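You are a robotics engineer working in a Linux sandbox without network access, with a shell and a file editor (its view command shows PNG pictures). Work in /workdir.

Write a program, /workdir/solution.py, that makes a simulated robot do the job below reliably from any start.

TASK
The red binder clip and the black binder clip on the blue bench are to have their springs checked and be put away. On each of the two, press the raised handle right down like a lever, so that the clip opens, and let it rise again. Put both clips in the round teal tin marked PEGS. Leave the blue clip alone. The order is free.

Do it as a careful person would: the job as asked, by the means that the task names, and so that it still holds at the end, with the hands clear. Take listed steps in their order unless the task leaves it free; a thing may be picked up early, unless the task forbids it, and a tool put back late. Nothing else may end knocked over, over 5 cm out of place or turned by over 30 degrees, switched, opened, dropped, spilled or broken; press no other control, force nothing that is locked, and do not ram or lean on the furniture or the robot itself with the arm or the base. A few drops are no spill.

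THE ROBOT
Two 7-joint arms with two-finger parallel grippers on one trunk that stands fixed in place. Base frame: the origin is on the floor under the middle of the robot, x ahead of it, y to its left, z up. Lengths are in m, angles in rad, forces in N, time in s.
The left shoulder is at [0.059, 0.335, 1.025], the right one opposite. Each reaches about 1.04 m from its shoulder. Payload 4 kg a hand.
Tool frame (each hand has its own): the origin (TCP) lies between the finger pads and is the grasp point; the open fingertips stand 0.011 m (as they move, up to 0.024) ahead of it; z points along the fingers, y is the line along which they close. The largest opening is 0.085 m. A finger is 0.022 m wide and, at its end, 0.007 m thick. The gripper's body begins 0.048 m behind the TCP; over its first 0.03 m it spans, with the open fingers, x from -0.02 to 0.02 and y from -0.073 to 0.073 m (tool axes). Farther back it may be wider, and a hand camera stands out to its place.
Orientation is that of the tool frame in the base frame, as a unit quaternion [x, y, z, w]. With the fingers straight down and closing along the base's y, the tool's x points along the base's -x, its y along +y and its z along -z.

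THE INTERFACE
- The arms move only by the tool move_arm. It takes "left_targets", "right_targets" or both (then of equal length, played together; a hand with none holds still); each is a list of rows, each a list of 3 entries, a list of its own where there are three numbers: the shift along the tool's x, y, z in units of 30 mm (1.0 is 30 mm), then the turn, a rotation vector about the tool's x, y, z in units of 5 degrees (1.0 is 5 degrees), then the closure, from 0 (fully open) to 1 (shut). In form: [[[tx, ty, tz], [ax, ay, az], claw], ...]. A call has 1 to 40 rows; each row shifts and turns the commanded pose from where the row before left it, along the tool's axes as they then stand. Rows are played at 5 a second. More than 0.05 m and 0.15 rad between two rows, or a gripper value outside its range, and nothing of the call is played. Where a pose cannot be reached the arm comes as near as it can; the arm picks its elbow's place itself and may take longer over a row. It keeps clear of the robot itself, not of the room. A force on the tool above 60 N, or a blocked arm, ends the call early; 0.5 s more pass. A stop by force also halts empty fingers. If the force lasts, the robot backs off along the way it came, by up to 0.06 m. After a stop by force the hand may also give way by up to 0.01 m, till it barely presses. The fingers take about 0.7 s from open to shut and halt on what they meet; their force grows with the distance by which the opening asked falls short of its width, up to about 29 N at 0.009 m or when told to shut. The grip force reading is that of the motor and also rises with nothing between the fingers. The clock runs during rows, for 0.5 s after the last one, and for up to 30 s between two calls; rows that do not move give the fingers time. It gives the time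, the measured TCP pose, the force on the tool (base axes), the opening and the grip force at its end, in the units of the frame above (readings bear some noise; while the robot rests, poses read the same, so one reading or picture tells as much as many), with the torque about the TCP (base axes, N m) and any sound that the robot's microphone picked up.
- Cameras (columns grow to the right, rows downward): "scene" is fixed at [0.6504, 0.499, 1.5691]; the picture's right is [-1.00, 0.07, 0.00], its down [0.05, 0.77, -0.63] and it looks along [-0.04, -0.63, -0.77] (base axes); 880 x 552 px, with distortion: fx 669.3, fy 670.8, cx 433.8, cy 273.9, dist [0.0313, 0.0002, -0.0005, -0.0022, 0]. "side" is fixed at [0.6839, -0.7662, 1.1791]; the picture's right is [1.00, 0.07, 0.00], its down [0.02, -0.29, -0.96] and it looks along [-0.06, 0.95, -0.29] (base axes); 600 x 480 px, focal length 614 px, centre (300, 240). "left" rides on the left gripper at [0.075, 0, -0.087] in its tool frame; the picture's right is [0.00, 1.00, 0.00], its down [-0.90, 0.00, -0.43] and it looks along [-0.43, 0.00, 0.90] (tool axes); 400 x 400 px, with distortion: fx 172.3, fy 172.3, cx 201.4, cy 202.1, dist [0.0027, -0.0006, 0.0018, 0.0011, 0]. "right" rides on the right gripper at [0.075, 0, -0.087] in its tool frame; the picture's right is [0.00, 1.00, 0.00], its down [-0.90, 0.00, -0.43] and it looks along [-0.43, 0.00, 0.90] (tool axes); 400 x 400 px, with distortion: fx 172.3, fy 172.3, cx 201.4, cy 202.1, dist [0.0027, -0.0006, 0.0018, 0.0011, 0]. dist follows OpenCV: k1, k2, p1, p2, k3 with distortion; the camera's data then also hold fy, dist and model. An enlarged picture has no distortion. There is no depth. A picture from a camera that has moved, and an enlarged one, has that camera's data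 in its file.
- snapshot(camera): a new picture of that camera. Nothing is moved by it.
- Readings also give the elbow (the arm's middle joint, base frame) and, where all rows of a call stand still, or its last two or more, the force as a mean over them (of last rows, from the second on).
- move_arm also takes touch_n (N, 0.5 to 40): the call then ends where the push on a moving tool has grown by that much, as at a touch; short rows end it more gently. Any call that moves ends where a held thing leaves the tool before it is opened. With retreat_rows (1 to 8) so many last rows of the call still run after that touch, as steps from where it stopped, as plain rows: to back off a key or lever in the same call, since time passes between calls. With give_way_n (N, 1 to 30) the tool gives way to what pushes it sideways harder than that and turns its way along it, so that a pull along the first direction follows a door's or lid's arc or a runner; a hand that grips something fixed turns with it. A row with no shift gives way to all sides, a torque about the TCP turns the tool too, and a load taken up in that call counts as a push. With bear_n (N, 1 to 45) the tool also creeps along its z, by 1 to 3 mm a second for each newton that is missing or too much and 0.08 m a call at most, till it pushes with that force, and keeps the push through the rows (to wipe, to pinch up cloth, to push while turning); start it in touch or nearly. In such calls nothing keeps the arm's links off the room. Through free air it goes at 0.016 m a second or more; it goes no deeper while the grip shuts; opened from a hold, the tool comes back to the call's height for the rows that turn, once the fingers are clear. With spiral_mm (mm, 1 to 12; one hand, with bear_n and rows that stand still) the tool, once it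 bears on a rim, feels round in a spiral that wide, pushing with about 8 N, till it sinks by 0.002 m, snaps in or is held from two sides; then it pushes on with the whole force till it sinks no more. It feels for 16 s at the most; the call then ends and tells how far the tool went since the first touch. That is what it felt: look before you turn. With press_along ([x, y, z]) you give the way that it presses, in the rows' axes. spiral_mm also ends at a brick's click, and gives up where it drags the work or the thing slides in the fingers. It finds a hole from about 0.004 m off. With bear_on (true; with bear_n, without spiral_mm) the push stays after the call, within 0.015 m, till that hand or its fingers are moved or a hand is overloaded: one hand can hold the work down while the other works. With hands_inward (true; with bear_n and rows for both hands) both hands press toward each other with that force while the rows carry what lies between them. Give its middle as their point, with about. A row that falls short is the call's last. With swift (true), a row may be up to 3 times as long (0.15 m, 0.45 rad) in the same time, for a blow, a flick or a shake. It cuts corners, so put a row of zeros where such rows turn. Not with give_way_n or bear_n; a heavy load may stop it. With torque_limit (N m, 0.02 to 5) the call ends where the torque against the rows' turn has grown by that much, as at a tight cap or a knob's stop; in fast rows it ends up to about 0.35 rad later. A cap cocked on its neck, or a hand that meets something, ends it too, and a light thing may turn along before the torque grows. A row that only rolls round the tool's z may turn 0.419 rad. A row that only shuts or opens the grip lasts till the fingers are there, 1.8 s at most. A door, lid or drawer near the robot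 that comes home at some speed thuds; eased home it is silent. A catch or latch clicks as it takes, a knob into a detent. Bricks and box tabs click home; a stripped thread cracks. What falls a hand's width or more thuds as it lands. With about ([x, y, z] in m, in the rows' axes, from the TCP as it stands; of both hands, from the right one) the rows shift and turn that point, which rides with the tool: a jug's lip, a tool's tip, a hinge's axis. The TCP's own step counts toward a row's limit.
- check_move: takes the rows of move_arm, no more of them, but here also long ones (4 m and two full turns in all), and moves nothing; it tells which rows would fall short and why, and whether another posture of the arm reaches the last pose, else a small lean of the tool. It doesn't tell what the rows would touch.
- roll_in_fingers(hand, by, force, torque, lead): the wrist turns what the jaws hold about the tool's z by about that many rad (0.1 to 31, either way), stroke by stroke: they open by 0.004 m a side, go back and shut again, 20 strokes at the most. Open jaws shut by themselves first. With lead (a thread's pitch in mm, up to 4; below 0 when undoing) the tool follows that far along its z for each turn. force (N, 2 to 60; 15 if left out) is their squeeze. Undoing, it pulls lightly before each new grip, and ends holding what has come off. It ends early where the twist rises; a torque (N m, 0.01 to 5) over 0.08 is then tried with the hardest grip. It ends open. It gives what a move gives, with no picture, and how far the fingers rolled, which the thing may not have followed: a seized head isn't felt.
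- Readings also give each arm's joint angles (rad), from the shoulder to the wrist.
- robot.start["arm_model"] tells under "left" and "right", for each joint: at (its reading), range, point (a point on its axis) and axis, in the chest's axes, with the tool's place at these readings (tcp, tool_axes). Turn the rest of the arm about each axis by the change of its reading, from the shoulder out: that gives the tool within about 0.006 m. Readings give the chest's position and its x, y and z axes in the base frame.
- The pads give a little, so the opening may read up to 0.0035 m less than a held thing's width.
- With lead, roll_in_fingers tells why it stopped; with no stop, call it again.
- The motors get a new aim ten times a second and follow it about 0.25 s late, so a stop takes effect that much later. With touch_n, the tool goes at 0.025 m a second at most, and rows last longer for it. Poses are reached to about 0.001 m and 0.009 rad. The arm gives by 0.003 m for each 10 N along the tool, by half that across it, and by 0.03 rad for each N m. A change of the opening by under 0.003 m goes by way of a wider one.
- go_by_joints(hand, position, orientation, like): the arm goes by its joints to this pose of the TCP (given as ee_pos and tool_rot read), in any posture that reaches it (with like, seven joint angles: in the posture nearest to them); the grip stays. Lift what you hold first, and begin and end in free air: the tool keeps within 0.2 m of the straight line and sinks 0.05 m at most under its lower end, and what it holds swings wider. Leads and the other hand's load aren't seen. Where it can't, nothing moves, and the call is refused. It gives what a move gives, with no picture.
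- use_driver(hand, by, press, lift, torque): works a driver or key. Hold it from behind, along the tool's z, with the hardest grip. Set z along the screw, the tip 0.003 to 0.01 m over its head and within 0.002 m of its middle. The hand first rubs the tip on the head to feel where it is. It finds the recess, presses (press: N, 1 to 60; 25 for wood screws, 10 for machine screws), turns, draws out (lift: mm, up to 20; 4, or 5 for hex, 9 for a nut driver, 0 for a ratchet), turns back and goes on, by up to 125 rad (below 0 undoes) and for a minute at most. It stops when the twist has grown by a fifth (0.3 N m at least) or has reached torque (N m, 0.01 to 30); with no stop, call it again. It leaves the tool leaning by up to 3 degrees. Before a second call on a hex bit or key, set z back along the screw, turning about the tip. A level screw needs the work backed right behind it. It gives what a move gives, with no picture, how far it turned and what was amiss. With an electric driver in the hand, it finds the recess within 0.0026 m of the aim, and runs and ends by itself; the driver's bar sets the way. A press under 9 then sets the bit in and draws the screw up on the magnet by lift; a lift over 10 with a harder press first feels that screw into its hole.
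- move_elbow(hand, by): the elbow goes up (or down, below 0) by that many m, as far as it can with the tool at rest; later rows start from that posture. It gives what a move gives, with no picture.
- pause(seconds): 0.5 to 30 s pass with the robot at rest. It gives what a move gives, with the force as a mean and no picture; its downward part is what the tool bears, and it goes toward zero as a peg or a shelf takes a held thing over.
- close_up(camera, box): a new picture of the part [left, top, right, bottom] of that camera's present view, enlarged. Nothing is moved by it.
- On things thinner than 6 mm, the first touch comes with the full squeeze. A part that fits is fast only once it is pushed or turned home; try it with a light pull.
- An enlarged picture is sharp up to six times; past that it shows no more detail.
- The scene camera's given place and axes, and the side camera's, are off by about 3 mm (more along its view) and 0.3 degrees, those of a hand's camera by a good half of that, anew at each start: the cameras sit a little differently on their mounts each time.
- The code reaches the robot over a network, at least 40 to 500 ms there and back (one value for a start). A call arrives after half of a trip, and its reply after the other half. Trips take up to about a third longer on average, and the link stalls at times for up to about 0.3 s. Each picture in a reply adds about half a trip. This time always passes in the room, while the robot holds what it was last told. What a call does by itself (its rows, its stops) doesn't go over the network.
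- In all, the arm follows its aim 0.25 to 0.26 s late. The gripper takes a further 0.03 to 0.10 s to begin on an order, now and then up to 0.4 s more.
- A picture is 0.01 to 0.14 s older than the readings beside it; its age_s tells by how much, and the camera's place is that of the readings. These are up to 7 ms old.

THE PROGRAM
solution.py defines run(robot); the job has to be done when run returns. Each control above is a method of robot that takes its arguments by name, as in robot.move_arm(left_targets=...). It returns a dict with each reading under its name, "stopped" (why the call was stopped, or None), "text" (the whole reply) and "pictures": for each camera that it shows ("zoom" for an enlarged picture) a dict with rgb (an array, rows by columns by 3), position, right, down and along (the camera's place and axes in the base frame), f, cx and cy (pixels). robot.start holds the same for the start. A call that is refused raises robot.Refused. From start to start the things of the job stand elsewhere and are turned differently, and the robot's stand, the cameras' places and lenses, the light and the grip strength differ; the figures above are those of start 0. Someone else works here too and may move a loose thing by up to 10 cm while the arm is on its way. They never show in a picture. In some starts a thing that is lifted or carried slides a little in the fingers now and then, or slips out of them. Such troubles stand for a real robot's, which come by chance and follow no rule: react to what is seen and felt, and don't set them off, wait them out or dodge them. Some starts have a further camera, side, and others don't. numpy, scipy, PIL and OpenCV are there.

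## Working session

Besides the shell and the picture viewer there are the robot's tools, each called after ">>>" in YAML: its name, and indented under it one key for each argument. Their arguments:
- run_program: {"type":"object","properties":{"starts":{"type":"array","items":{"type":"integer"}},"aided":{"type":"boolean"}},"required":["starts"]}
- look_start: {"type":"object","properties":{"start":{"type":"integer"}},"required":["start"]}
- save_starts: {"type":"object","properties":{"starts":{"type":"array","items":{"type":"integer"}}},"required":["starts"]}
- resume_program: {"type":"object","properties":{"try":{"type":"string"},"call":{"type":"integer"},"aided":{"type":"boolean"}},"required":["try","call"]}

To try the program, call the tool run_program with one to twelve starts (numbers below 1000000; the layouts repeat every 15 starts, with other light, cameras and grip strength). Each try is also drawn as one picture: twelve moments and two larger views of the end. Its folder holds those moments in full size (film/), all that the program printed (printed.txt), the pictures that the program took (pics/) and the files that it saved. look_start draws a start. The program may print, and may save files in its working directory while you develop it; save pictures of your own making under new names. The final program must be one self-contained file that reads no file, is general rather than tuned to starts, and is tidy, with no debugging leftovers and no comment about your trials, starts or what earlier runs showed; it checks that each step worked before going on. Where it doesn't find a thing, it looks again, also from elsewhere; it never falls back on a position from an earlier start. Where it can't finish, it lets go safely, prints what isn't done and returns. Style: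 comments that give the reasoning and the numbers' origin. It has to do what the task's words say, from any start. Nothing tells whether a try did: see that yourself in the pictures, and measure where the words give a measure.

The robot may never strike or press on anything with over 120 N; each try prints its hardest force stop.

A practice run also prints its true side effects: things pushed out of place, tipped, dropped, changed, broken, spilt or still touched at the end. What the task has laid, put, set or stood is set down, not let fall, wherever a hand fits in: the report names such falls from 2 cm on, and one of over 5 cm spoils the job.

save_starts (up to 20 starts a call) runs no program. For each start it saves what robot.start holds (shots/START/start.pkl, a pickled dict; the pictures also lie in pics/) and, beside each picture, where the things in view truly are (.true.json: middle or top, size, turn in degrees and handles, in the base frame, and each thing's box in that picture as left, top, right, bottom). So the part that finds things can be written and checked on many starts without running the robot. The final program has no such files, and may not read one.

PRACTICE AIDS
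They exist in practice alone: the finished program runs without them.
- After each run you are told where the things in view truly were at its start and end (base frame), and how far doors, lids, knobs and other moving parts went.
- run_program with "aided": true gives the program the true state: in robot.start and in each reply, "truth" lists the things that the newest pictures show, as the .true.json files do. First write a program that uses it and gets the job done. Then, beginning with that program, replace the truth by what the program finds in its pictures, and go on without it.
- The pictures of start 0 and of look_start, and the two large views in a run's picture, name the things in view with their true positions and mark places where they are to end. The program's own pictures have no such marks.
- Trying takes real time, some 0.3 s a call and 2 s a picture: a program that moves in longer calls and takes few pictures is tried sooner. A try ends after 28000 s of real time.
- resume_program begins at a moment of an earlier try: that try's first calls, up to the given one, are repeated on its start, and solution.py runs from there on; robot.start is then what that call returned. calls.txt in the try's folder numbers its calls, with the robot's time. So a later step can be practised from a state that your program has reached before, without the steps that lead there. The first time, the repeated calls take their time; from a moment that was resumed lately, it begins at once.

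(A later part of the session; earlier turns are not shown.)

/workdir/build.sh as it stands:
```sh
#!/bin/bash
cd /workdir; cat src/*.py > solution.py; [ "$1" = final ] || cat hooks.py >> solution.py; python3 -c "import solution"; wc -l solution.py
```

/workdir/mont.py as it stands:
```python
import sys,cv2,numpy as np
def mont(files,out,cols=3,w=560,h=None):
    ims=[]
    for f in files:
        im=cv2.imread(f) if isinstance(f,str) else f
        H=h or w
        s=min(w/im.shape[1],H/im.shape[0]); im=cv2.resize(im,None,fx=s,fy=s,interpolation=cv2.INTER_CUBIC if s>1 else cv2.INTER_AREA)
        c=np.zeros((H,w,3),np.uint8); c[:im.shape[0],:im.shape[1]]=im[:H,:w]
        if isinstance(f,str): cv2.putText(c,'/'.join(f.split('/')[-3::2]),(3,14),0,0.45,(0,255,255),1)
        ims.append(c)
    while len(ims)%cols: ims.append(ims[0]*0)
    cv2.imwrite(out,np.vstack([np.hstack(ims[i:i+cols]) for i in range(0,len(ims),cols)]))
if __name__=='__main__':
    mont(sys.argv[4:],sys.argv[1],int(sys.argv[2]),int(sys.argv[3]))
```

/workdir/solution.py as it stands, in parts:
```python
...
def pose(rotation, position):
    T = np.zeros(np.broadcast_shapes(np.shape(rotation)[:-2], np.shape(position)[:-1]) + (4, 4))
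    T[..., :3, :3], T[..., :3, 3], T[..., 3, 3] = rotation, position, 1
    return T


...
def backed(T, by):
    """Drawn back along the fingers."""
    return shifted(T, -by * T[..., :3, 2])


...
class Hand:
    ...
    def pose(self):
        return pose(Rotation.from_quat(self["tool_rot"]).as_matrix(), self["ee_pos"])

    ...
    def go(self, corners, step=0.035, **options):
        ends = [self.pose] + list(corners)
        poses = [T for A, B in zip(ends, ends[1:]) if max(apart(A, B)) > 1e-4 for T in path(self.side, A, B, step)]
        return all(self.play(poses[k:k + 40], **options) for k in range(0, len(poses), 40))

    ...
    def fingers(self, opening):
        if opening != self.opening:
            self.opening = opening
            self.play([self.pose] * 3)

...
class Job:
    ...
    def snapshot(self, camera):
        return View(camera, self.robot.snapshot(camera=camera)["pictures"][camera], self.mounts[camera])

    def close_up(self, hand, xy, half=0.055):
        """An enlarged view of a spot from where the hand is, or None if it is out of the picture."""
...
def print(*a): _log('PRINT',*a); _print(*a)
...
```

```bash
cd /workdir; cp solution.py sol_v2.py; ./build.sh final; cat >> solution.py <<'E'

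def run(robot):
    class R:
        start=dict(robot.start,pictures=robot.snapshot(camera='right')['pictures'])
        move_arm=staticmethod(robot.move_arm)
    h=Hand(R,'right'); h.opening=0.0
    def show(tag):
        r=robot.snapshot(camera='side' if 0 else 'scene')
        t={x['name']:x for x in r['truth']}
        print(tag,np.round(h.pose[:3,3],4),h['gripper_width'],h['wrist_force'],t.get('peg tin',{}).get('centre'))
    T=pose(h.pose[:3,:3],[0.7372,0.0883,0.7902])
    show('start')
    for b in (0.014,0.007,0.003,0):
        h.go([backed(T,b)],0.003,touch_n=3); show('down')
    robot.close_up(camera='scene',box=[380,200,700,480])
    h.fingers(0.030); show('30')
    h.fingers(0.034); show('34')
    for b in (0.01,0.02,0.07):
        h.go([backed(T,b)],0.007); show('up')
E
grep -n "" runs/014_start37/calls.txt | sed -n 86,92p; sed -n 195,199p runs/014_start33/calls.txt; python3 mont.py pics/m1.png 5 256 $(ls runs/014_start30/pics/*zoom.png | sed -n '7,8p') $(ls runs/014_start33/pics/*zoom.png | sed -n '13,15p')
```

```text
1283 solution.py
86:86 191.3 s snapshot
87:87 191.6 s snapshot
88:88 194.4 s move_arm
89:89 195.4 s move_arm
90:90 198.2 s move_arm
91:91 199.7 s move_arm
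92:92 202.6 s move_arm
195 425.1 s move_arm
196 429.2 s move_arm
197 429.8 s snapshot
198 433.9 s move_arm
199 438.2 s move_arm
```

>>> resume_program:
  try: "014_start37"
  call: 89
  aided: true

```text
start 37: the program ran to its end; ended at 211 s after 21 calls; force stops 0; side effects: none; picture: runs/015_start37/film.png
truly, at the start (base frame, m): red binder clip handle middle [0.782, 0.24, 0.772], turned to -0.0 degrees (shut 0.0, open 32.0); black binder clip handle middle [0.671, -0.053, 0.772], turned to -0.0 degrees (shut 0.0, open 32.0); binder clip middle [0.778, 0.23, 0.772], turned 155.0 degrees; peg tin middle [0.723, 0.079, 0.786], turned 103.0 degrees; binder clip middle [0.677, -0.045, 0.772], turned -38.0 degrees; blue binder clip handle middle [0.594, 0.049, 0.772], turned to -0.0 degrees (shut 0.0, open 32.0); binder clip middle [0.604, 0.049, 0.772], turned -90.0 degrees; lid middle [0.79, 0.292, 0.923], turned -115.0 degrees; ribbon roll middle [0.662, 0.328, 0.774], turned -90.0 degrees; nozzle cap middle [0.765, 0.35, 0.898], turned -112.0 degrees; black fabric weight middle [0.612, 0.39, 0.766], turned -85.0 degrees
truly, at the end (base frame, m): red binder clip handle middle [0.782, 0.24, 0.772], turned to -0.0 degrees (shut 0.0, open 32.0); black binder clip handle middle [0.74, 0.092, 0.778], turned to -0.0 degrees (shut 0.0, open 32.0); binder clip middle [0.778, 0.23, 0.772], turned 155.0 degrees; peg tin middle [0.722, 0.081, 0.786], turned 103.0 degrees; binder clip middle [0.737, 0.091, 0.768], turned 32.0 degrees; binder clip middle [0.604, 0.049, 0.772], turned -90.0 degrees; blue binder clip handle middle [0.594, 0.049, 0.772], turned to -0.0 degrees (shut 0.0, open 32.0); stiffener bottle middle [0.79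, 0.292, 0.844], turned -115.0 degrees; lid middle [0.79, 0.292, 0.923], turned -115.0 degrees; ribbon roll middle [0.662, 0.328, 0.774], turned -90.0 degrees; glue nozzle middle [0.765, 0.35, 0.886], turned -112.0 degrees; nozzle cap middle [0.765, 0.35, 0.898], turned -112.0 degrees; spare glue bottle middle [0.765, 0.35, 0.818], turned -112.0 degrees; black fabric weight middle [0.612, 0.39, 0.766], turned -85.0 degrees; pin tin lid middle [0.726, 0.419, 0.867], turned to -0.0 degrees (shut 0.0, open 120.0); lining roll middle [0.585, 0.587, 0.895], turned 50.0 degrees
truly, parts that move: red binder clip handle turns from 0 (shut) to 32 (open) degrees: -0 at the start, -0 to -0 on the way, -0 at the end; black binder clip handle turns from 0 (shut) to 32 (open) degrees: -0 at the start, -0 to 32 on the way, -0 at the end; blue binder clip handle turns from 0 (shut) to 32 (open) degrees: -0 at the start, -0 to -0 on the way, -0 at the end; pin tin lid turns from 0 (shut) to 120 (open) degrees: -0 at the start, -0 to -0 on the way, -0 at the end
start [0.7288 0.0831 0.816 ] 0.0246 [0.3, 0.1, 0.7] [0.723, 0.079, 0.786]
down [0.7333 0.0863 0.8029] 0.0246 [0.4, 1.0, 0.2] [0.723, 0.079, 0.786]
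down [0.7348 0.0859 0.7962] 0.0246 [0.3, -0.2, 0.1] [0.723, 0.079, 0.786]
down [0.7354 0.0882 0.7938] 0.0246 [-0.4, -1.2, -0.3] [0.723, 0.079, 0.786]
down [0.7379 0.0888 0.7907] 0.0246 [-1.2, 0.3, 0.7] [0.723, 0.079, 0.786]
30 [0.7377 0.0885 0.7898] 0.0306 [0.7, 0.2, 0.2] [0.722, 0.081, 0.786]
34 [0.7377 0.0885 0.7897] 0.0344 [-0.4, 0.0, 0.8] [0.722, 0.081, 0.786]
up [0.7342 0.086  0.7988] 0.0344 [-0.1, 0.2, 0.5] [0.722, 0.081, 0.786]
up [0.7303 0.0848 0.8097] 0.0344 [-0.8, 0.3, -0.4] [0.722, 0.081, 0.786]
up [0.7163 0.0741 0.8552] 0.0344 [0.2, 0.1, -1.0] [0.722, 0.081, 0.786]
```

View /workdir/pics/m1.png

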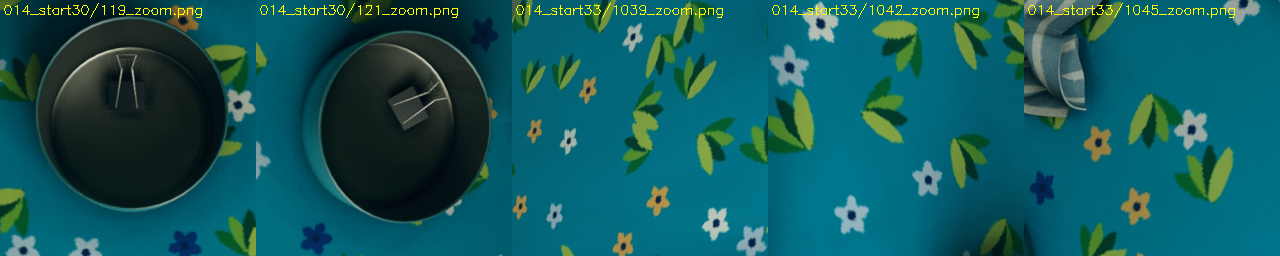

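```bash
cd /workdir && ls && wc -l src/*.py && cat build.sh && cat src/a_geom.py src/b_view.py
```

```text
base.py
build.sh
cal.pkl
collect.py
cols.pkl
dev.py
exp1.py
exp2.py
exp3.py
exp4.py
exp5.py
exp6.py
exp7.py
hooks.py
lg.sh
meas.py
mont.py
par.pkl
pics
runs
shots
show.py
sol_v2.py
solution.py
src
src_v1
st.py
start0
t_blue.py
t_cal.py
t_col.py
t_fit.py
t_fit2.py
t_h.py
t_par.py
t_par2.py
t_plan.py
t_spots.py
t_tin.py
t_x.py
   89 src/a_geom.py
  132 src/b_view.py
   90 src/c_find.py
  190 src/d_clip.py
  142 src/e_room.py
  258 src/f_plan.py
  382 src/g_job.py
 1283 total
#!/bin/bash
cd /workdir; cat src/*.py > solution.py; [ "$1" = final ] || cat hooks.py >> solution.py; python3 -c "import solution"; wc -l solution.py
"""Checks the springs of the red and the black binder clip and puts both in the tin.

A clip that stands on its end has no raised handle to press down, so it is first laid on
its face on a free spot. Shut fingertips then press the handle until it sinks no further
and let it rise. Last the clip is taken by its body and set down in the tin.
"""
import collections
import functools
import itertools

import cv2
import numpy as np
from scipy import ndimage, optimize
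from scipy.spatial.transform import Rotation

DEG = np.pi / 180
UP = np.array([0.0, 0.0, 1.0])

# The robot, from its description and its arm model.
SHOULDER = {"left": np.array([0.059, 0.335, 1.025]), "right": np.array([0.059, -0.335, 1.025])}
WRIST = 0.3095            # from the TCP back to the wrist's middle
STRETCH = 0.725           # from shoulder to wrist, 0.01 m short of the straight arm
WIDEST = 0.085
CAMERA = np.array([0.075, 0, -0.087])

# The part of the bench that the arms reach, and things on it as measured in pictures.
WORK_LOW, WORK_HIGH = (0.48, -0.42), (1.16, 0.45)
BENCH_GUESS = 0.76        # only to start from; the height is measured
TALLEST = 0.19            # the bottles are up to 0.17 m high
TIN_RADIUS, TIN_HEIGHT, TIN_FLOOR = 0.06, 0.052, 0.004


# --------------------------------------------------------------------- poses
# A pose is a 4 x 4 matrix. Lengths are in m unless a table says mm.

def turn(vector):
    return Rotation.from_rotvec(vector).as_matrix()


def turn_vector(matrix):
    return Rotation.from_matrix(matrix).as_rotvec()


def pose(rotation, position):
    T = np.zeros(np.broadcast_shapes(np.shape(rotation)[:-2], np.shape(position)[:-1]) + (4, 4))
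    T[..., :3, :3], T[..., :3, 3], T[..., 3, 3] = rotation, position, 1
    return T


def shifted(T, by):
    return pose(T[..., :3, :3], T[..., :3, 3] + by)


def backed(T, by):
    """Drawn back along the fingers."""
    return shifted(T, -by * T[..., :3, 2])


def apply(T, points):
    return points @ T[:3, :3].T + T[:3, 3]


def apart(A, B):
    """Distance and angle between two poses."""
    return np.linalg.norm(A[:3, 3] - B[:3, 3]), np.linalg.norm(turn_vector(A[:3, :3].T @ B[:3, :3]))


def wrap(angle):
    return (angle + np.pi) % (2 * np.pi) - np.pi


def heading(angle):
    return np.stack([np.cos(angle), np.sin(angle)], -1)


def tool_rotation(twist, lean):
    """Fingers down with the camera toward `twist`, then leant so that they point
    toward the level vector `lean` by its length in rad."""
    return turn([lean[1], -lean[0], 0]) @ turn(twist * UP) @ np.diag([1.0, -1.0, -1.0])


def twist_and_lean(T):
    level = np.hypot(T[..., 0, 2], T[..., 1, 2])
    lean = T[..., :2, 2] * (np.arctan2(level, -T[..., 2, 2]) / np.maximum(level, 1e-9))[..., None]
    return np.arctan2(T[..., 1, 0] + T[..., 0, 1], T[..., 0, 0] - T[..., 1, 1]), lean


def bearing(side, point):
    return np.arctan2(point[..., 1] - SHOULDER[side][1], point[..., 0] - SHOULDER[side][0])


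# ------------------------------------------------------------------ pictures

class View:
    """A picture and its camera. `mount` is the camera's correction, shared by all its views."""

    def __init__(self, camera, picture, mount):
        self.camera, self.mount = camera, mount
        self.rgb = np.asarray(picture["rgb"], np.float32)
        axes = np.column_stack([picture["right"], picture["down"], picture["along"]])
        self.given = pose(Rotation.from_matrix(axes).as_matrix(), picture["position"])
        self.focal = np.array([picture["f"], picture.get("fy", picture["f"])])
        self.centre = np.array([picture["cx"], picture["cy"]])
        self.dist = np.array(picture.get("dist", np.zeros(5)), float)
        self.size = np.array(self.rgb.shape[1::-1])

    @property
    def place(self):
        return self.given @ pose(turn(self.mount[3:]), self.mount[:3])

    def project(self, points):
        """Pixels of the points, and whether the picture shows them."""
        T = self.place
        local = (points - T[:3, 3]) @ T[:3, :3]
        depth = np.maximum(local[..., 2], 1e-3)
        x, y = np.clip(local[..., 0] / depth, -3, 3), np.clip(local[..., 1] / depth, -3, 3)
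        k1, k2, p1, p2, _ = self.dist
        r2 = x * x + y * y
        radial = 1 + k1 * r2 + k2 * r2 * r2
        bent = np.stack([x * radial + 2 * p1 * x * y + p2 * (r2 + 2 * x * x),
                         y * radial + 2 * p2 * x * y + p1 * (r2 + 2 * y * y)], -1)
        pixels = bent * self.focal + self.centre
        shown = np.all((pixels > 1) & (pixels < self.size - 2), -1)
        if self.camera != "scene":
            # The fingertips stand 0.08 under the axis of a hand camera; lower down it sees the gripper.
            shown &= y < 0.07 + 0.2 * np.clip(np.abs(x) - 0.5, 0, 1)
        return pixels, shown

    def sample(self, points, image=None):
        """Colours (or values of `image`) at a two-dimensional array of points."""
        pixels, shown = self.project(points)
        image = self.rgb if image is None else image
        return cv2.remap(image, pixels.astype(np.float32), None, cv2.INTER_LINEAR,
                         borderMode=cv2.BORDER_REPLICATE), shown

    def rays(self, points):
        """Directions to the points, in the camera's own axes."""
        T = self.place
        return (points - T[:3, 3]) @ T[:3, :3]

    def hit(self, rays, z):
        """Where rays in the camera's own axes meet the level z."""
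        T = self.place
        way = rays @ T[:3, :3].T
        return T[:3, 3] + way * (z - T[2, 3]) / way[..., 2:]


class Grid:
    """Level points `step` apart between two corners; the first index runs along x."""

    def __init__(self, low, high, step):
        self.low, self.step = np.array(low, float), step
        self.xy = np.stack(np.meshgrid(*[np.arange(a, b, step) for a, b in zip(low, high)], indexing="ij"), -1)
        self.shape = self.xy.shape[:2]

    def at(self, z):
        return np.dstack([self.xy, np.full(self.shape, z)])

    def index(self, points):
        cells = np.rint((points[..., :2] - self.low) / self.step).astype(int)
        return tuple(np.clip(cells[..., k], 0, self.shape[k] - 1) for k in (0, 1))


def blur(image, sigma):
    return cv2.GaussianBlur(image, (0, 0), sigma)


def calibrate(views, mounts, level, doubt):
    """The cameras sit some mm off their given places, and a handle is only 13 mm wide.
    The cloth's print has to fall on the same spot of the bench from every view: fit
    the mounts (in place) and the bench's height, known within `doubt`, to that. Returns the height."""
    grid = Grid(WORK_LOW, WORK_HIGH, 0.002)
    prints = []
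    for view in views:
        rgb, shown = view.sample(grid.at(level))
        # Leaves and flowers stand out in the red share, whatever the light.
        share = rgb[..., 0] / (rgb.sum(-1) + 30)
        cloth = blur(cloth_like(rgb).astype(np.float32), 6) > 0.5
        prints.append((blur(share, 1), cloth & ndimage.minimum_filter(shown, 25)))
    matches = []
    for i, j in itertools.combinations(range(len(views)), 2):
        (a, good_a), (b, good_b) = prints[i], prints[j]
        mask = ndimage.binary_erosion(good_a & good_b) & np.pad(np.ones(np.subtract(grid.shape, 36), bool), 18)
        corners = cv2.goodFeaturesToTrack(a, 25, 0.05, 15, mask=mask.astype(np.uint8), blockSize=7)
        pairs = []
        for col, row in np.zeros((0, 2), int) if corners is None else corners[:, 0].astype(int):
            fit = cv2.matchTemplate(b[row - 17:row + 18, col - 17:col + 18], a[row - 9:row + 10, col - 9:col + 10],
                                    cv2.TM_CCOEFF_NORMED)
            r, c = np.unravel_index(fit.argmax(), fit.shape)
            if fit[r, c] > 0.88 and 0 < r < 16 and 0 < c < 16:
                shift = [r - 8 + peak(fit[r - 1:r + 2, c]), c - 8 + peak(fit[r, c - 1:c + 2]), 0]
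                spot = np.append(grid.xy[row, col], level)
                pairs.append((spot, spot + grid.step * np.array(shift)))
        if pairs:
            pairs = np.array(pairs)
            matches.append((views[i], views[i].rays(pairs[:, 0]), views[j], views[j].rays(pairs[:, 1])))
    # Stated errors of a mount: 3 mm (more along the view) and 0.3 degrees, half of it on a hand.
    spread = np.concatenate([np.array([0.003, 0.003, 0.006] + [0.3 * DEG] * 3) * (1 if name == "scene" else 0.6)
                             for name in mounts] + [[doubt]])

    def misfit(values):
        for k, mount in enumerate(mounts.values()):
            mount[:] = (values * spread)[6 * k:6 * k + 6]
        z = level + values[-1] * spread[-1]
        gaps = [(a.hit(rays_a, z) - b.hit(rays_b, z))[:, :2].ravel() for a, rays_a, b, rays_b in matches]
        return np.concatenate([gap / 0.001 for gap in gaps] + [values])

    best = optimize.least_squares(misfit, np.zeros(len(spread)), loss="soft_l1").x
    misfit(best)
    return level + best[-1] * spread[-1]


def peak(three):
    """Offset of the top of a parabola through three values."""
    return 0.5 * (three[0] - three[2]) / min(three[0] - 2 * three[1] + three[2], -1e-6)


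def cloth_like(rgb):
    """The cloth's ground is a strong cyan-blue: little red, green a little under blue."""
    red, green, blue = np.moveaxis(rgb, -1, 0)
    return (red < 0.45 * blue) & (green > 0.55 * blue) & (green < 1.15 * blue) & (blue > 45)
```

```bash
cd /workdir && cat src/c_find.py src/d_clip.py
```

```text
# ------------------------------------------------------- finding the things

FLAT = 0.015              # the bare cloth's relief is about 0.005, a clip's 0.03 to 0.13
FINE = Grid(np.subtract(WORK_LOW, 0.03), np.add(WORK_HIGH, 0.03), 0.002)


def find_tin(views, level, low=WORK_LOW, high=WORK_HIGH):
    """Middle of the tin and a score from 0 to 1: at the height of its rim every view has
    an edge along the same circle, with no cloth inside."""
    grid = Grid(np.subtract(low, 0.07), np.add(high, 0.07), 0.002)
    x, y = np.mgrid[-35:36, -35:36] * grid.step
    radius, angle = np.hypot(x, y), np.arctan2(y, x)
    ring = np.exp(-0.5 * ((radius - TIN_RADIUS + 0.001) / 0.0012) ** 2)
    ring /= ring.sum()
    disc = (radius < TIN_RADIUS - 0.006) / np.sum(radius < TIN_RADIUS - 0.006)

    def gather(image, kernel):
        return cv2.filter2D(image.astype(np.float32), -1, kernel, borderType=cv2.BORDER_CONSTANT)

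    along, across, seen, cloth = np.zeros((4,) + grid.shape)
    for view in views:
        rgb, shown = view.sample(grid.at(level + TIN_HEIGHT))
        dx, dy = np.gradient(blur(np.log(rgb + 15), 0.7), axis=(0, 1))
        # Edge directions as double angles, all edges above the grain counting alike.
        weight = shown / ((dx * dx + dy * dy).sum(-1) + 0.003)
        along += (dx * dx - dy * dy).sum(-1) * weight
        across += 2 * (dx * dy).sum(-1) * weight
        seen += shown
        cloth += cloth_like(rgb) & shown
    edge = gather(along, ring * np.cos(2 * angle)) + gather(across, ring * np.sin(2 * angle))
    score = edge / (gather(seen, ring) + 0.3) * (1 - gather(cloth, disc) / (gather(seen, disc) + 0.1))
    best = np.unravel_index(score.argmax(), grid.shape)
    return grid.xy[best], score[best]


def median_of(values, seen):
    """The median over the first axis, of the values that were seen."""
    ordered, count = np.sort(np.where(seen, values, np.inf), 0), seen.sum(0, keepdims=True)
    middle = np.take_along_axis(ordered, (count - 1) // 2, 0) + np.take_along_axis(ordered, count // 2, 0)
    return np.where(count > 0, middle / 2, 0)[0].astype(np.float32)


def lightness(rgb):
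    """Red, black and dark blue things all lack the cloth's green and blue."""
    return np.log(rgb[..., 1] + rgb[..., 2] + 20)


def relief(views, level):
    """How much the views differ at the height of the bench: print and shadows look the same
    from everywhere (under FLAT), whatever stands on the bench does not."""
    details, seen = [], []
    for view in views:
        rgb, shown = view.sample(FINE.at(level))
        light = lightness(rgb)
        details.append(blur(light, 1) - cv2.medianBlur((40 * light).astype(np.uint8), 21).astype(np.float32) / 40)
        seen.append(ndimage.minimum_filter(shown, 7))
    common = median_of(np.array(details), np.array(seen))
    # A view may be one cell off, and glare may flatten its contrast.
    high, low = ndimage.maximum_filter(common, 3), ndimage.minimum_filter(common, 3)
    differences = []
    for detail, shown in zip(details, seen):
        gain = blur(detail * common * shown, 15) / (blur(common * common * shown, 15) + 1e-4)
        detail = detail / gain.clip(0.4, 2)
        differences.append(blur(np.maximum(detail - high, low - detail).clip(0), 3))
    return median_of(np.array(differences), np.array(seen))


def isolated(image, half):
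    """By how much a spot exceeds every straight stroke through it, `half` cells to each side."""
    ends = np.rint(half * heading(np.arange(8) * np.pi / 8)).astype(int)
    strokes = [cv2.line(np.zeros((2 * half + 1,) * 2, np.uint8), tuple(half - end), tuple(half + end), 1)
               for end in ends]
    return image - np.max([cv2.morphologyEx(image, cv2.MORPH_OPEN, stroke) for stroke in strokes], 0)


def clip_spots(views, level, rough):
    """Where clips may be, likeliest first: small things that stand by themselves in the
    relief `rough`, with flat bench around, and are dark at half a clip's height."""
    dark, seen = np.zeros((2,) + FINE.shape)
    for view in views:
        rgb, shown = view.sample(FINE.at(level + 0.010))
        dark += np.minimum(isolated(-lightness(blur(rgb, 1)), 10), 1) * shown
        seen += shown
    score = (ndimage.maximum_filter(isolated(np.log(rough + 0.01), 14), 9) + 2 * blur(dark / (seen + 0.7), 1)
             + 2 * blur((rough < FLAT).astype(np.float32), 12))
    inside = np.all((FINE.xy >= WORK_LOW) & (FINE.xy <= WORK_HIGH), -1)
    tops = (score == ndimage.maximum_filter(score, 21)) & inside
    return FINE.xy[tops][np.argsort(-score[tops])]


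# ------------------------------------------------------------------ the clip
# Its frame: origin in the middle of the back, x to the mouth, z along the hinge. Sizes are
# read from enlarged pictures (mm): a wedge, and on each face a wire loop that is the handle.

BODY = np.array([[x, side * y, end * 12.5] for x, y in ((0, 6.2), (20, 1.0))
                 for side in (1, -1) for end in (1, -1)]) / 1000
WIRE = np.array([[18, 1.9, 7.5], [-8, 8.9, 3.3], [-17, 11.3, 6.5],
                 [-17, 11.3, -6.5], [-8, 8.9, -3.3], [18, 1.9, -7.5]]) / 1000
CORE = np.array([0.007, 0, 0])
WEDGE = 15 * DEG
BULK, BULK_RADIUS = np.array([[0.006, 0, 0], [-0.012, 0, 0]]), 0.017       # two balls that enclose it

Clip = collections.namedtuple("Clip", "rest xy yaw")
Sight = collections.namedtuple("Sight", "score clip redness blueness")


def alike(a, b):
    """Whether two fits show the same clip at the same place; each is good to 1.5 mm and 2 degrees."""
    return a.rest == b.rest and np.linalg.norm(a.xy - b.xy) < 0.005 and abs(wrap(a.yaw - b.yaw)) < 9 * DEG


def clip_pose(rest, xy, yaw, level):
    """Pose of a clip whose body's middle is over xy. It is "standing" on a three-cornered
    end, or "lying" on its +y face with the other handle raised."""
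    if rest == "standing":
        R, height = np.eye(3), 0.0125
    else:
        R, height = turn([0, WEDGE, 0]) @ turn([-np.pi / 2, 0, 0]), 0.0052
    R = turn(yaw * UP) @ R
    return pose(R, np.append(xy, level + height) - R @ CORE)


def clip_marks(view, T):
    """What the view should show of a clip at T: for its wires, its outline and its inside,
    pixels, the direction across each (rad) and weights that add up to one."""
    eye = (view.place[:3, 3] - T[:3, 3]) @ T[:3, :3]
    corners = view.project(apply(T, np.vstack([BODY, WIRE, WIRE * [1, -1, 1]])))[0]
    hull = cv2.convexHull(corners[:8].astype(np.float32))[:, 0]

    def along(starts, ends, count):
        steps = ends - starts
        parts = (np.arange(count) + 0.5) / count
        points = (starts[:, None] + steps[:, None] * parts[:, None]).reshape(-1, starts.shape[1])
        return (points, np.repeat(np.arctan2(steps[:, 0], -steps[:, 1]), count),
                np.repeat(np.linalg.norm(steps, axis=1), count))

    wires = [along(corners[k:k + 5], corners[k + 1:k + 6], 6) for k in (8, 14)]
    pixels, normals, weights = (np.concatenate(part) for part in zip(*wires))
    # A wire is hidden where it lies inside the outline and its face is turned away.
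    away = np.repeat([(eye - WIRE[0] * [1, s, 1]) @ [np.sin(WEDGE), s * np.cos(WEDGE), 0] < 0 for s in (1, -1)], 30)
    sides = np.roll(hull, -1, 0) - hull
    offsets = pixels[:, None] - hull
    inside = np.all(sides[:, 0] * offsets[..., 1] - sides[:, 1] * offsets[..., 0] > 0, 1)
    weights = weights * ~(away & inside)
    outline = along(hull, np.roll(hull, -1, 0), 5)
    middle = hull.mean(0)
    inner = np.vstack([middle + share * (hull - middle) for share in (0.35, 0.7)])
    return [(pixels, normals, weights / weights.sum()), (outline[0], outline[1], outline[2] / outline[2].sum()),
            (inner, np.zeros(len(inner)), np.full(len(inner), 1 / len(inner)))]


class Evidence:
    """Maps from 0 to 1 of thin lines, edges (both by direction) and darkness around a spot of a view."""
    DIRECTIONS, SCALE, HALF = 12, 2500, 160      # 2.5 px a mm, 64 mm to each side
    SHARES = (0.5, 0.35, 0.15)                   # the wires tell a clip best from the print

    def __init__(self, view, spot):
        self.view = view
        self.middle = view.project(spot)[0]
        self.zoom = self.SCALE * view.rays(spot)[2] / view.focal[0]
        size = (2 * self.HALF,) * 2
        warp = np.column_stack([self.zoom * np.eye(2), self.HALF - self.zoom * self.middle])
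        rgb = cv2.warpAffine(blur(view.rgb, max(0.5, 0.5 / self.zoom)), warp, size, borderMode=cv2.BORDER_REPLICATE)
        image = np.log(rgb + 15)

        def moved(source, by):
            return cv2.warpAffine(source, np.column_stack([np.eye(2), by]), size, borderMode=cv2.BORDER_REPLICATE)

        lines, edges = [], []
        for angle in np.arange(self.DIRECTIONS) * np.pi / self.DIRECTIONS:
            across, way = heading(angle), heading(angle + np.pi / 2)
            smooth = sum(moved(image, k * way) for k in (-4, -2, 0, 2, 4)) / 5
            # A line differs from both of its sides in the same way, an edge from one side only.
            line = np.max([((smooth - moved(smooth, d * across)) * (smooth - moved(smooth, -d * across))).sum(-1)
                           for d in (2.5, 4.5)], 0).clip(0)
            edge = np.square(moved(smooth, 1.2 * across) - moved(smooth, -1.2 * across)).sum(-1)
            lines.append(np.sqrt(line) / (np.sqrt(line) + 0.3))
            edges.append(np.sqrt(edge) / (np.sqrt(edge) + 0.3))
        light = np.log(rgb[..., 1] + rgb[..., 2] + 20)
        dark = np.clip(np.median(light) - light, 0, 0.8) / 0.8
        # Grain and print answer in all directions; only what stands out from that counts.
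        self.maps = [(np.array(m) - 0.7 * np.min(m, 0)).astype(np.float32) for m in (lines, edges)] + [dark[None]]
        self.wide = [ndimage.maximum_filter(m, (1, 5, 5)) for m in self.maps]

    def cells(self, pixels, normals, count):
        return np.rint(normals * count / np.pi).astype(int) % count, (pixels - self.middle) * self.zoom + self.HALF

    def parts(self, T):
        values = []
        for maps, (pixels, normals, weights) in zip(self.maps, clip_marks(self.view, T)):
            layer, at = self.cells(pixels, normals, len(maps))
            values.append(weights @ ndimage.map_coordinates(maps, [layer, at[:, 1], at[:, 0]], order=1))
        return np.array(values)

    def score(self, T):
        return self.parts(T) @ self.SHARES

    def sweep(self, T, shifts):
        """Rough scores for T moved by each of the level shifts."""
        spot = apply(T, CORE)
        moves = np.rint((self.view.project(spot + shifts)[0] - self.view.project(spot)[0]) * self.zoom).astype(int)
        width, total = 2 * self.HALF, 0
        for maps, share, (pixels, normals, weights) in zip(self.wide, self.SHARES, clip_marks(self.view, T)):
            layer, at = self.cells(pixels, normals, len(maps))
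            first = (layer * width + np.rint(at[:, 1]).astype(int)) * width + np.rint(at[:, 0]).astype(int)
            total += share * weights @ maps.take(first[:, None] + moves @ [1, width], mode="clip")
        return total


def fit_clip(view, xy, level, reach=0.025):
    """The clip within `reach` of xy that fits an enlarged view best."""
    evidence = Evidence(view, np.append(xy, level + 0.01))
    shifts = Grid([-reach] * 2, [reach] * 2, 0.0012).at(0).reshape(-1, 3)
    yaws, unit, results = np.arange(60) * 6 * DEG, np.array([0.001, 0.001, 3 * DEG]), []

    def misfit(step, rest, start):
        x, y, yaw = start + step * unit
        return -evidence.score(clip_pose(rest, [x, y], yaw, level))

    for rest in ("standing", "lying"):
        rough = np.array([evidence.sweep(clip_pose(rest, xy, yaw, level), shifts) for yaw in yaws])
        best = rough.max(1)
        tops = np.flatnonzero(best == ndimage.maximum_filter1d(best, 5, mode="wrap"))
        for k in tops[np.argsort(-best[tops])][:3]:
            start = np.append(xy + shifts[rough[k].argmax(), :2], yaws[k])
            fit = optimize.minimize(misfit, np.zeros(3), (rest, start), "Nelder-Mead", options=dict(
                initial_simplex=np.vstack([-0.4 * np.ones(3), np.eye(3)]), xatol=0.1, fatol=0.002))
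            found = start + fit.x * unit
            results.append((-fit.fun, Clip(rest, found[:2], wrap(found[2]))))
    score, clip = max(results, key=lambda result: result[0])
    return Sight(score, clip, *tint(view, clip_pose(*clip, level)))


def redness(rgb):
    return (rgb[..., 0] - rgb[..., 1]) / (rgb[..., 0] + rgb[..., 1] + 20)


def tint(view, T):
    """How red and how blue the body at T is. Its best-lit tenth tells most; blue is judged
    against the cloth around it, which takes out the light and the camera's cast."""
    hull = cv2.convexHull(np.rint(view.project(apply(T, BODY))[0]).astype(np.int32))
    body = cv2.fillConvexPoly(np.zeros(view.rgb.shape[:2], np.uint8), hull, 1)
    if not body.any():
        return 0.0, 0.0
    rgb = blur(view.rgb, 1)
    cloth = rgb[cloth_like(rgb) & (cv2.dilate(body, np.ones((81, 81), np.uint8)) > body)]
    _, green, blue = np.median(cloth, 0) if len(cloth) > 200 else (0, 115, 135)
    rgb = rgb[body > 0]
    return np.percentile(redness(rgb), 90), np.percentile(rgb[:, 2] / blue - rgb[:, 1] / green, 90)


def colour_of(sight):
    """Limits halfway between the kinds: redness is over 0.25 or under 0, blueness over 0.15 or under 0.1."""
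    return "red" if sight.redness > 0.12 else "blue" if sight.blueness > 0.125 else "black"


def by_colour(sights):
    """The clips that were seen, by name. Of two dark ones, the bluer is the blue one in any light."""
    clips = {colour_of(sight): sight.clip for sight in sights}
    dark = sorted((sight for sight in sights if colour_of(sight) != "red"), key=lambda sight: sight.blueness)
    if len(dark) == 2:
        clips["black"], clips["blue"] = dark[0].clip, dark[1].clip
    return clips


def patch_in_tin(view, tin, level, colour):
    """The area (m^2) of red or black that a view shows on the tin's grey floor."""
    grid, eye, height = Grid(tin - 0.07, tin + 0.07, 0.001), view.place[:3, 3], TIN_FLOOR + 0.008
    rgb, shown = view.sample(grid.at(level + height))
    rgb = blur(rgb, 1)
    at_rim = grid.xy + (eye[:2] - grid.xy) * (TIN_HEIGHT - height) / (eye[2] - level - height)
    for xy in (grid.xy, at_rim):
        shown &= np.linalg.norm(xy - tin, axis=-1) < TIN_RADIUS - 0.004
    patch = (redness(rgb) > 0.15) & shown
    if colour == "black":
        # Darker than the floor to all sides, unlike the wall's shadow, and not the red clip's shadow.
        patch = (isolated(-lightness(rgb), 35) > 0.4) & shown & ~ndimage.maximum_filter(patch, 15)
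    return ndimage.binary_opening(patch, iterations=1).sum() * grid.step ** 2
```

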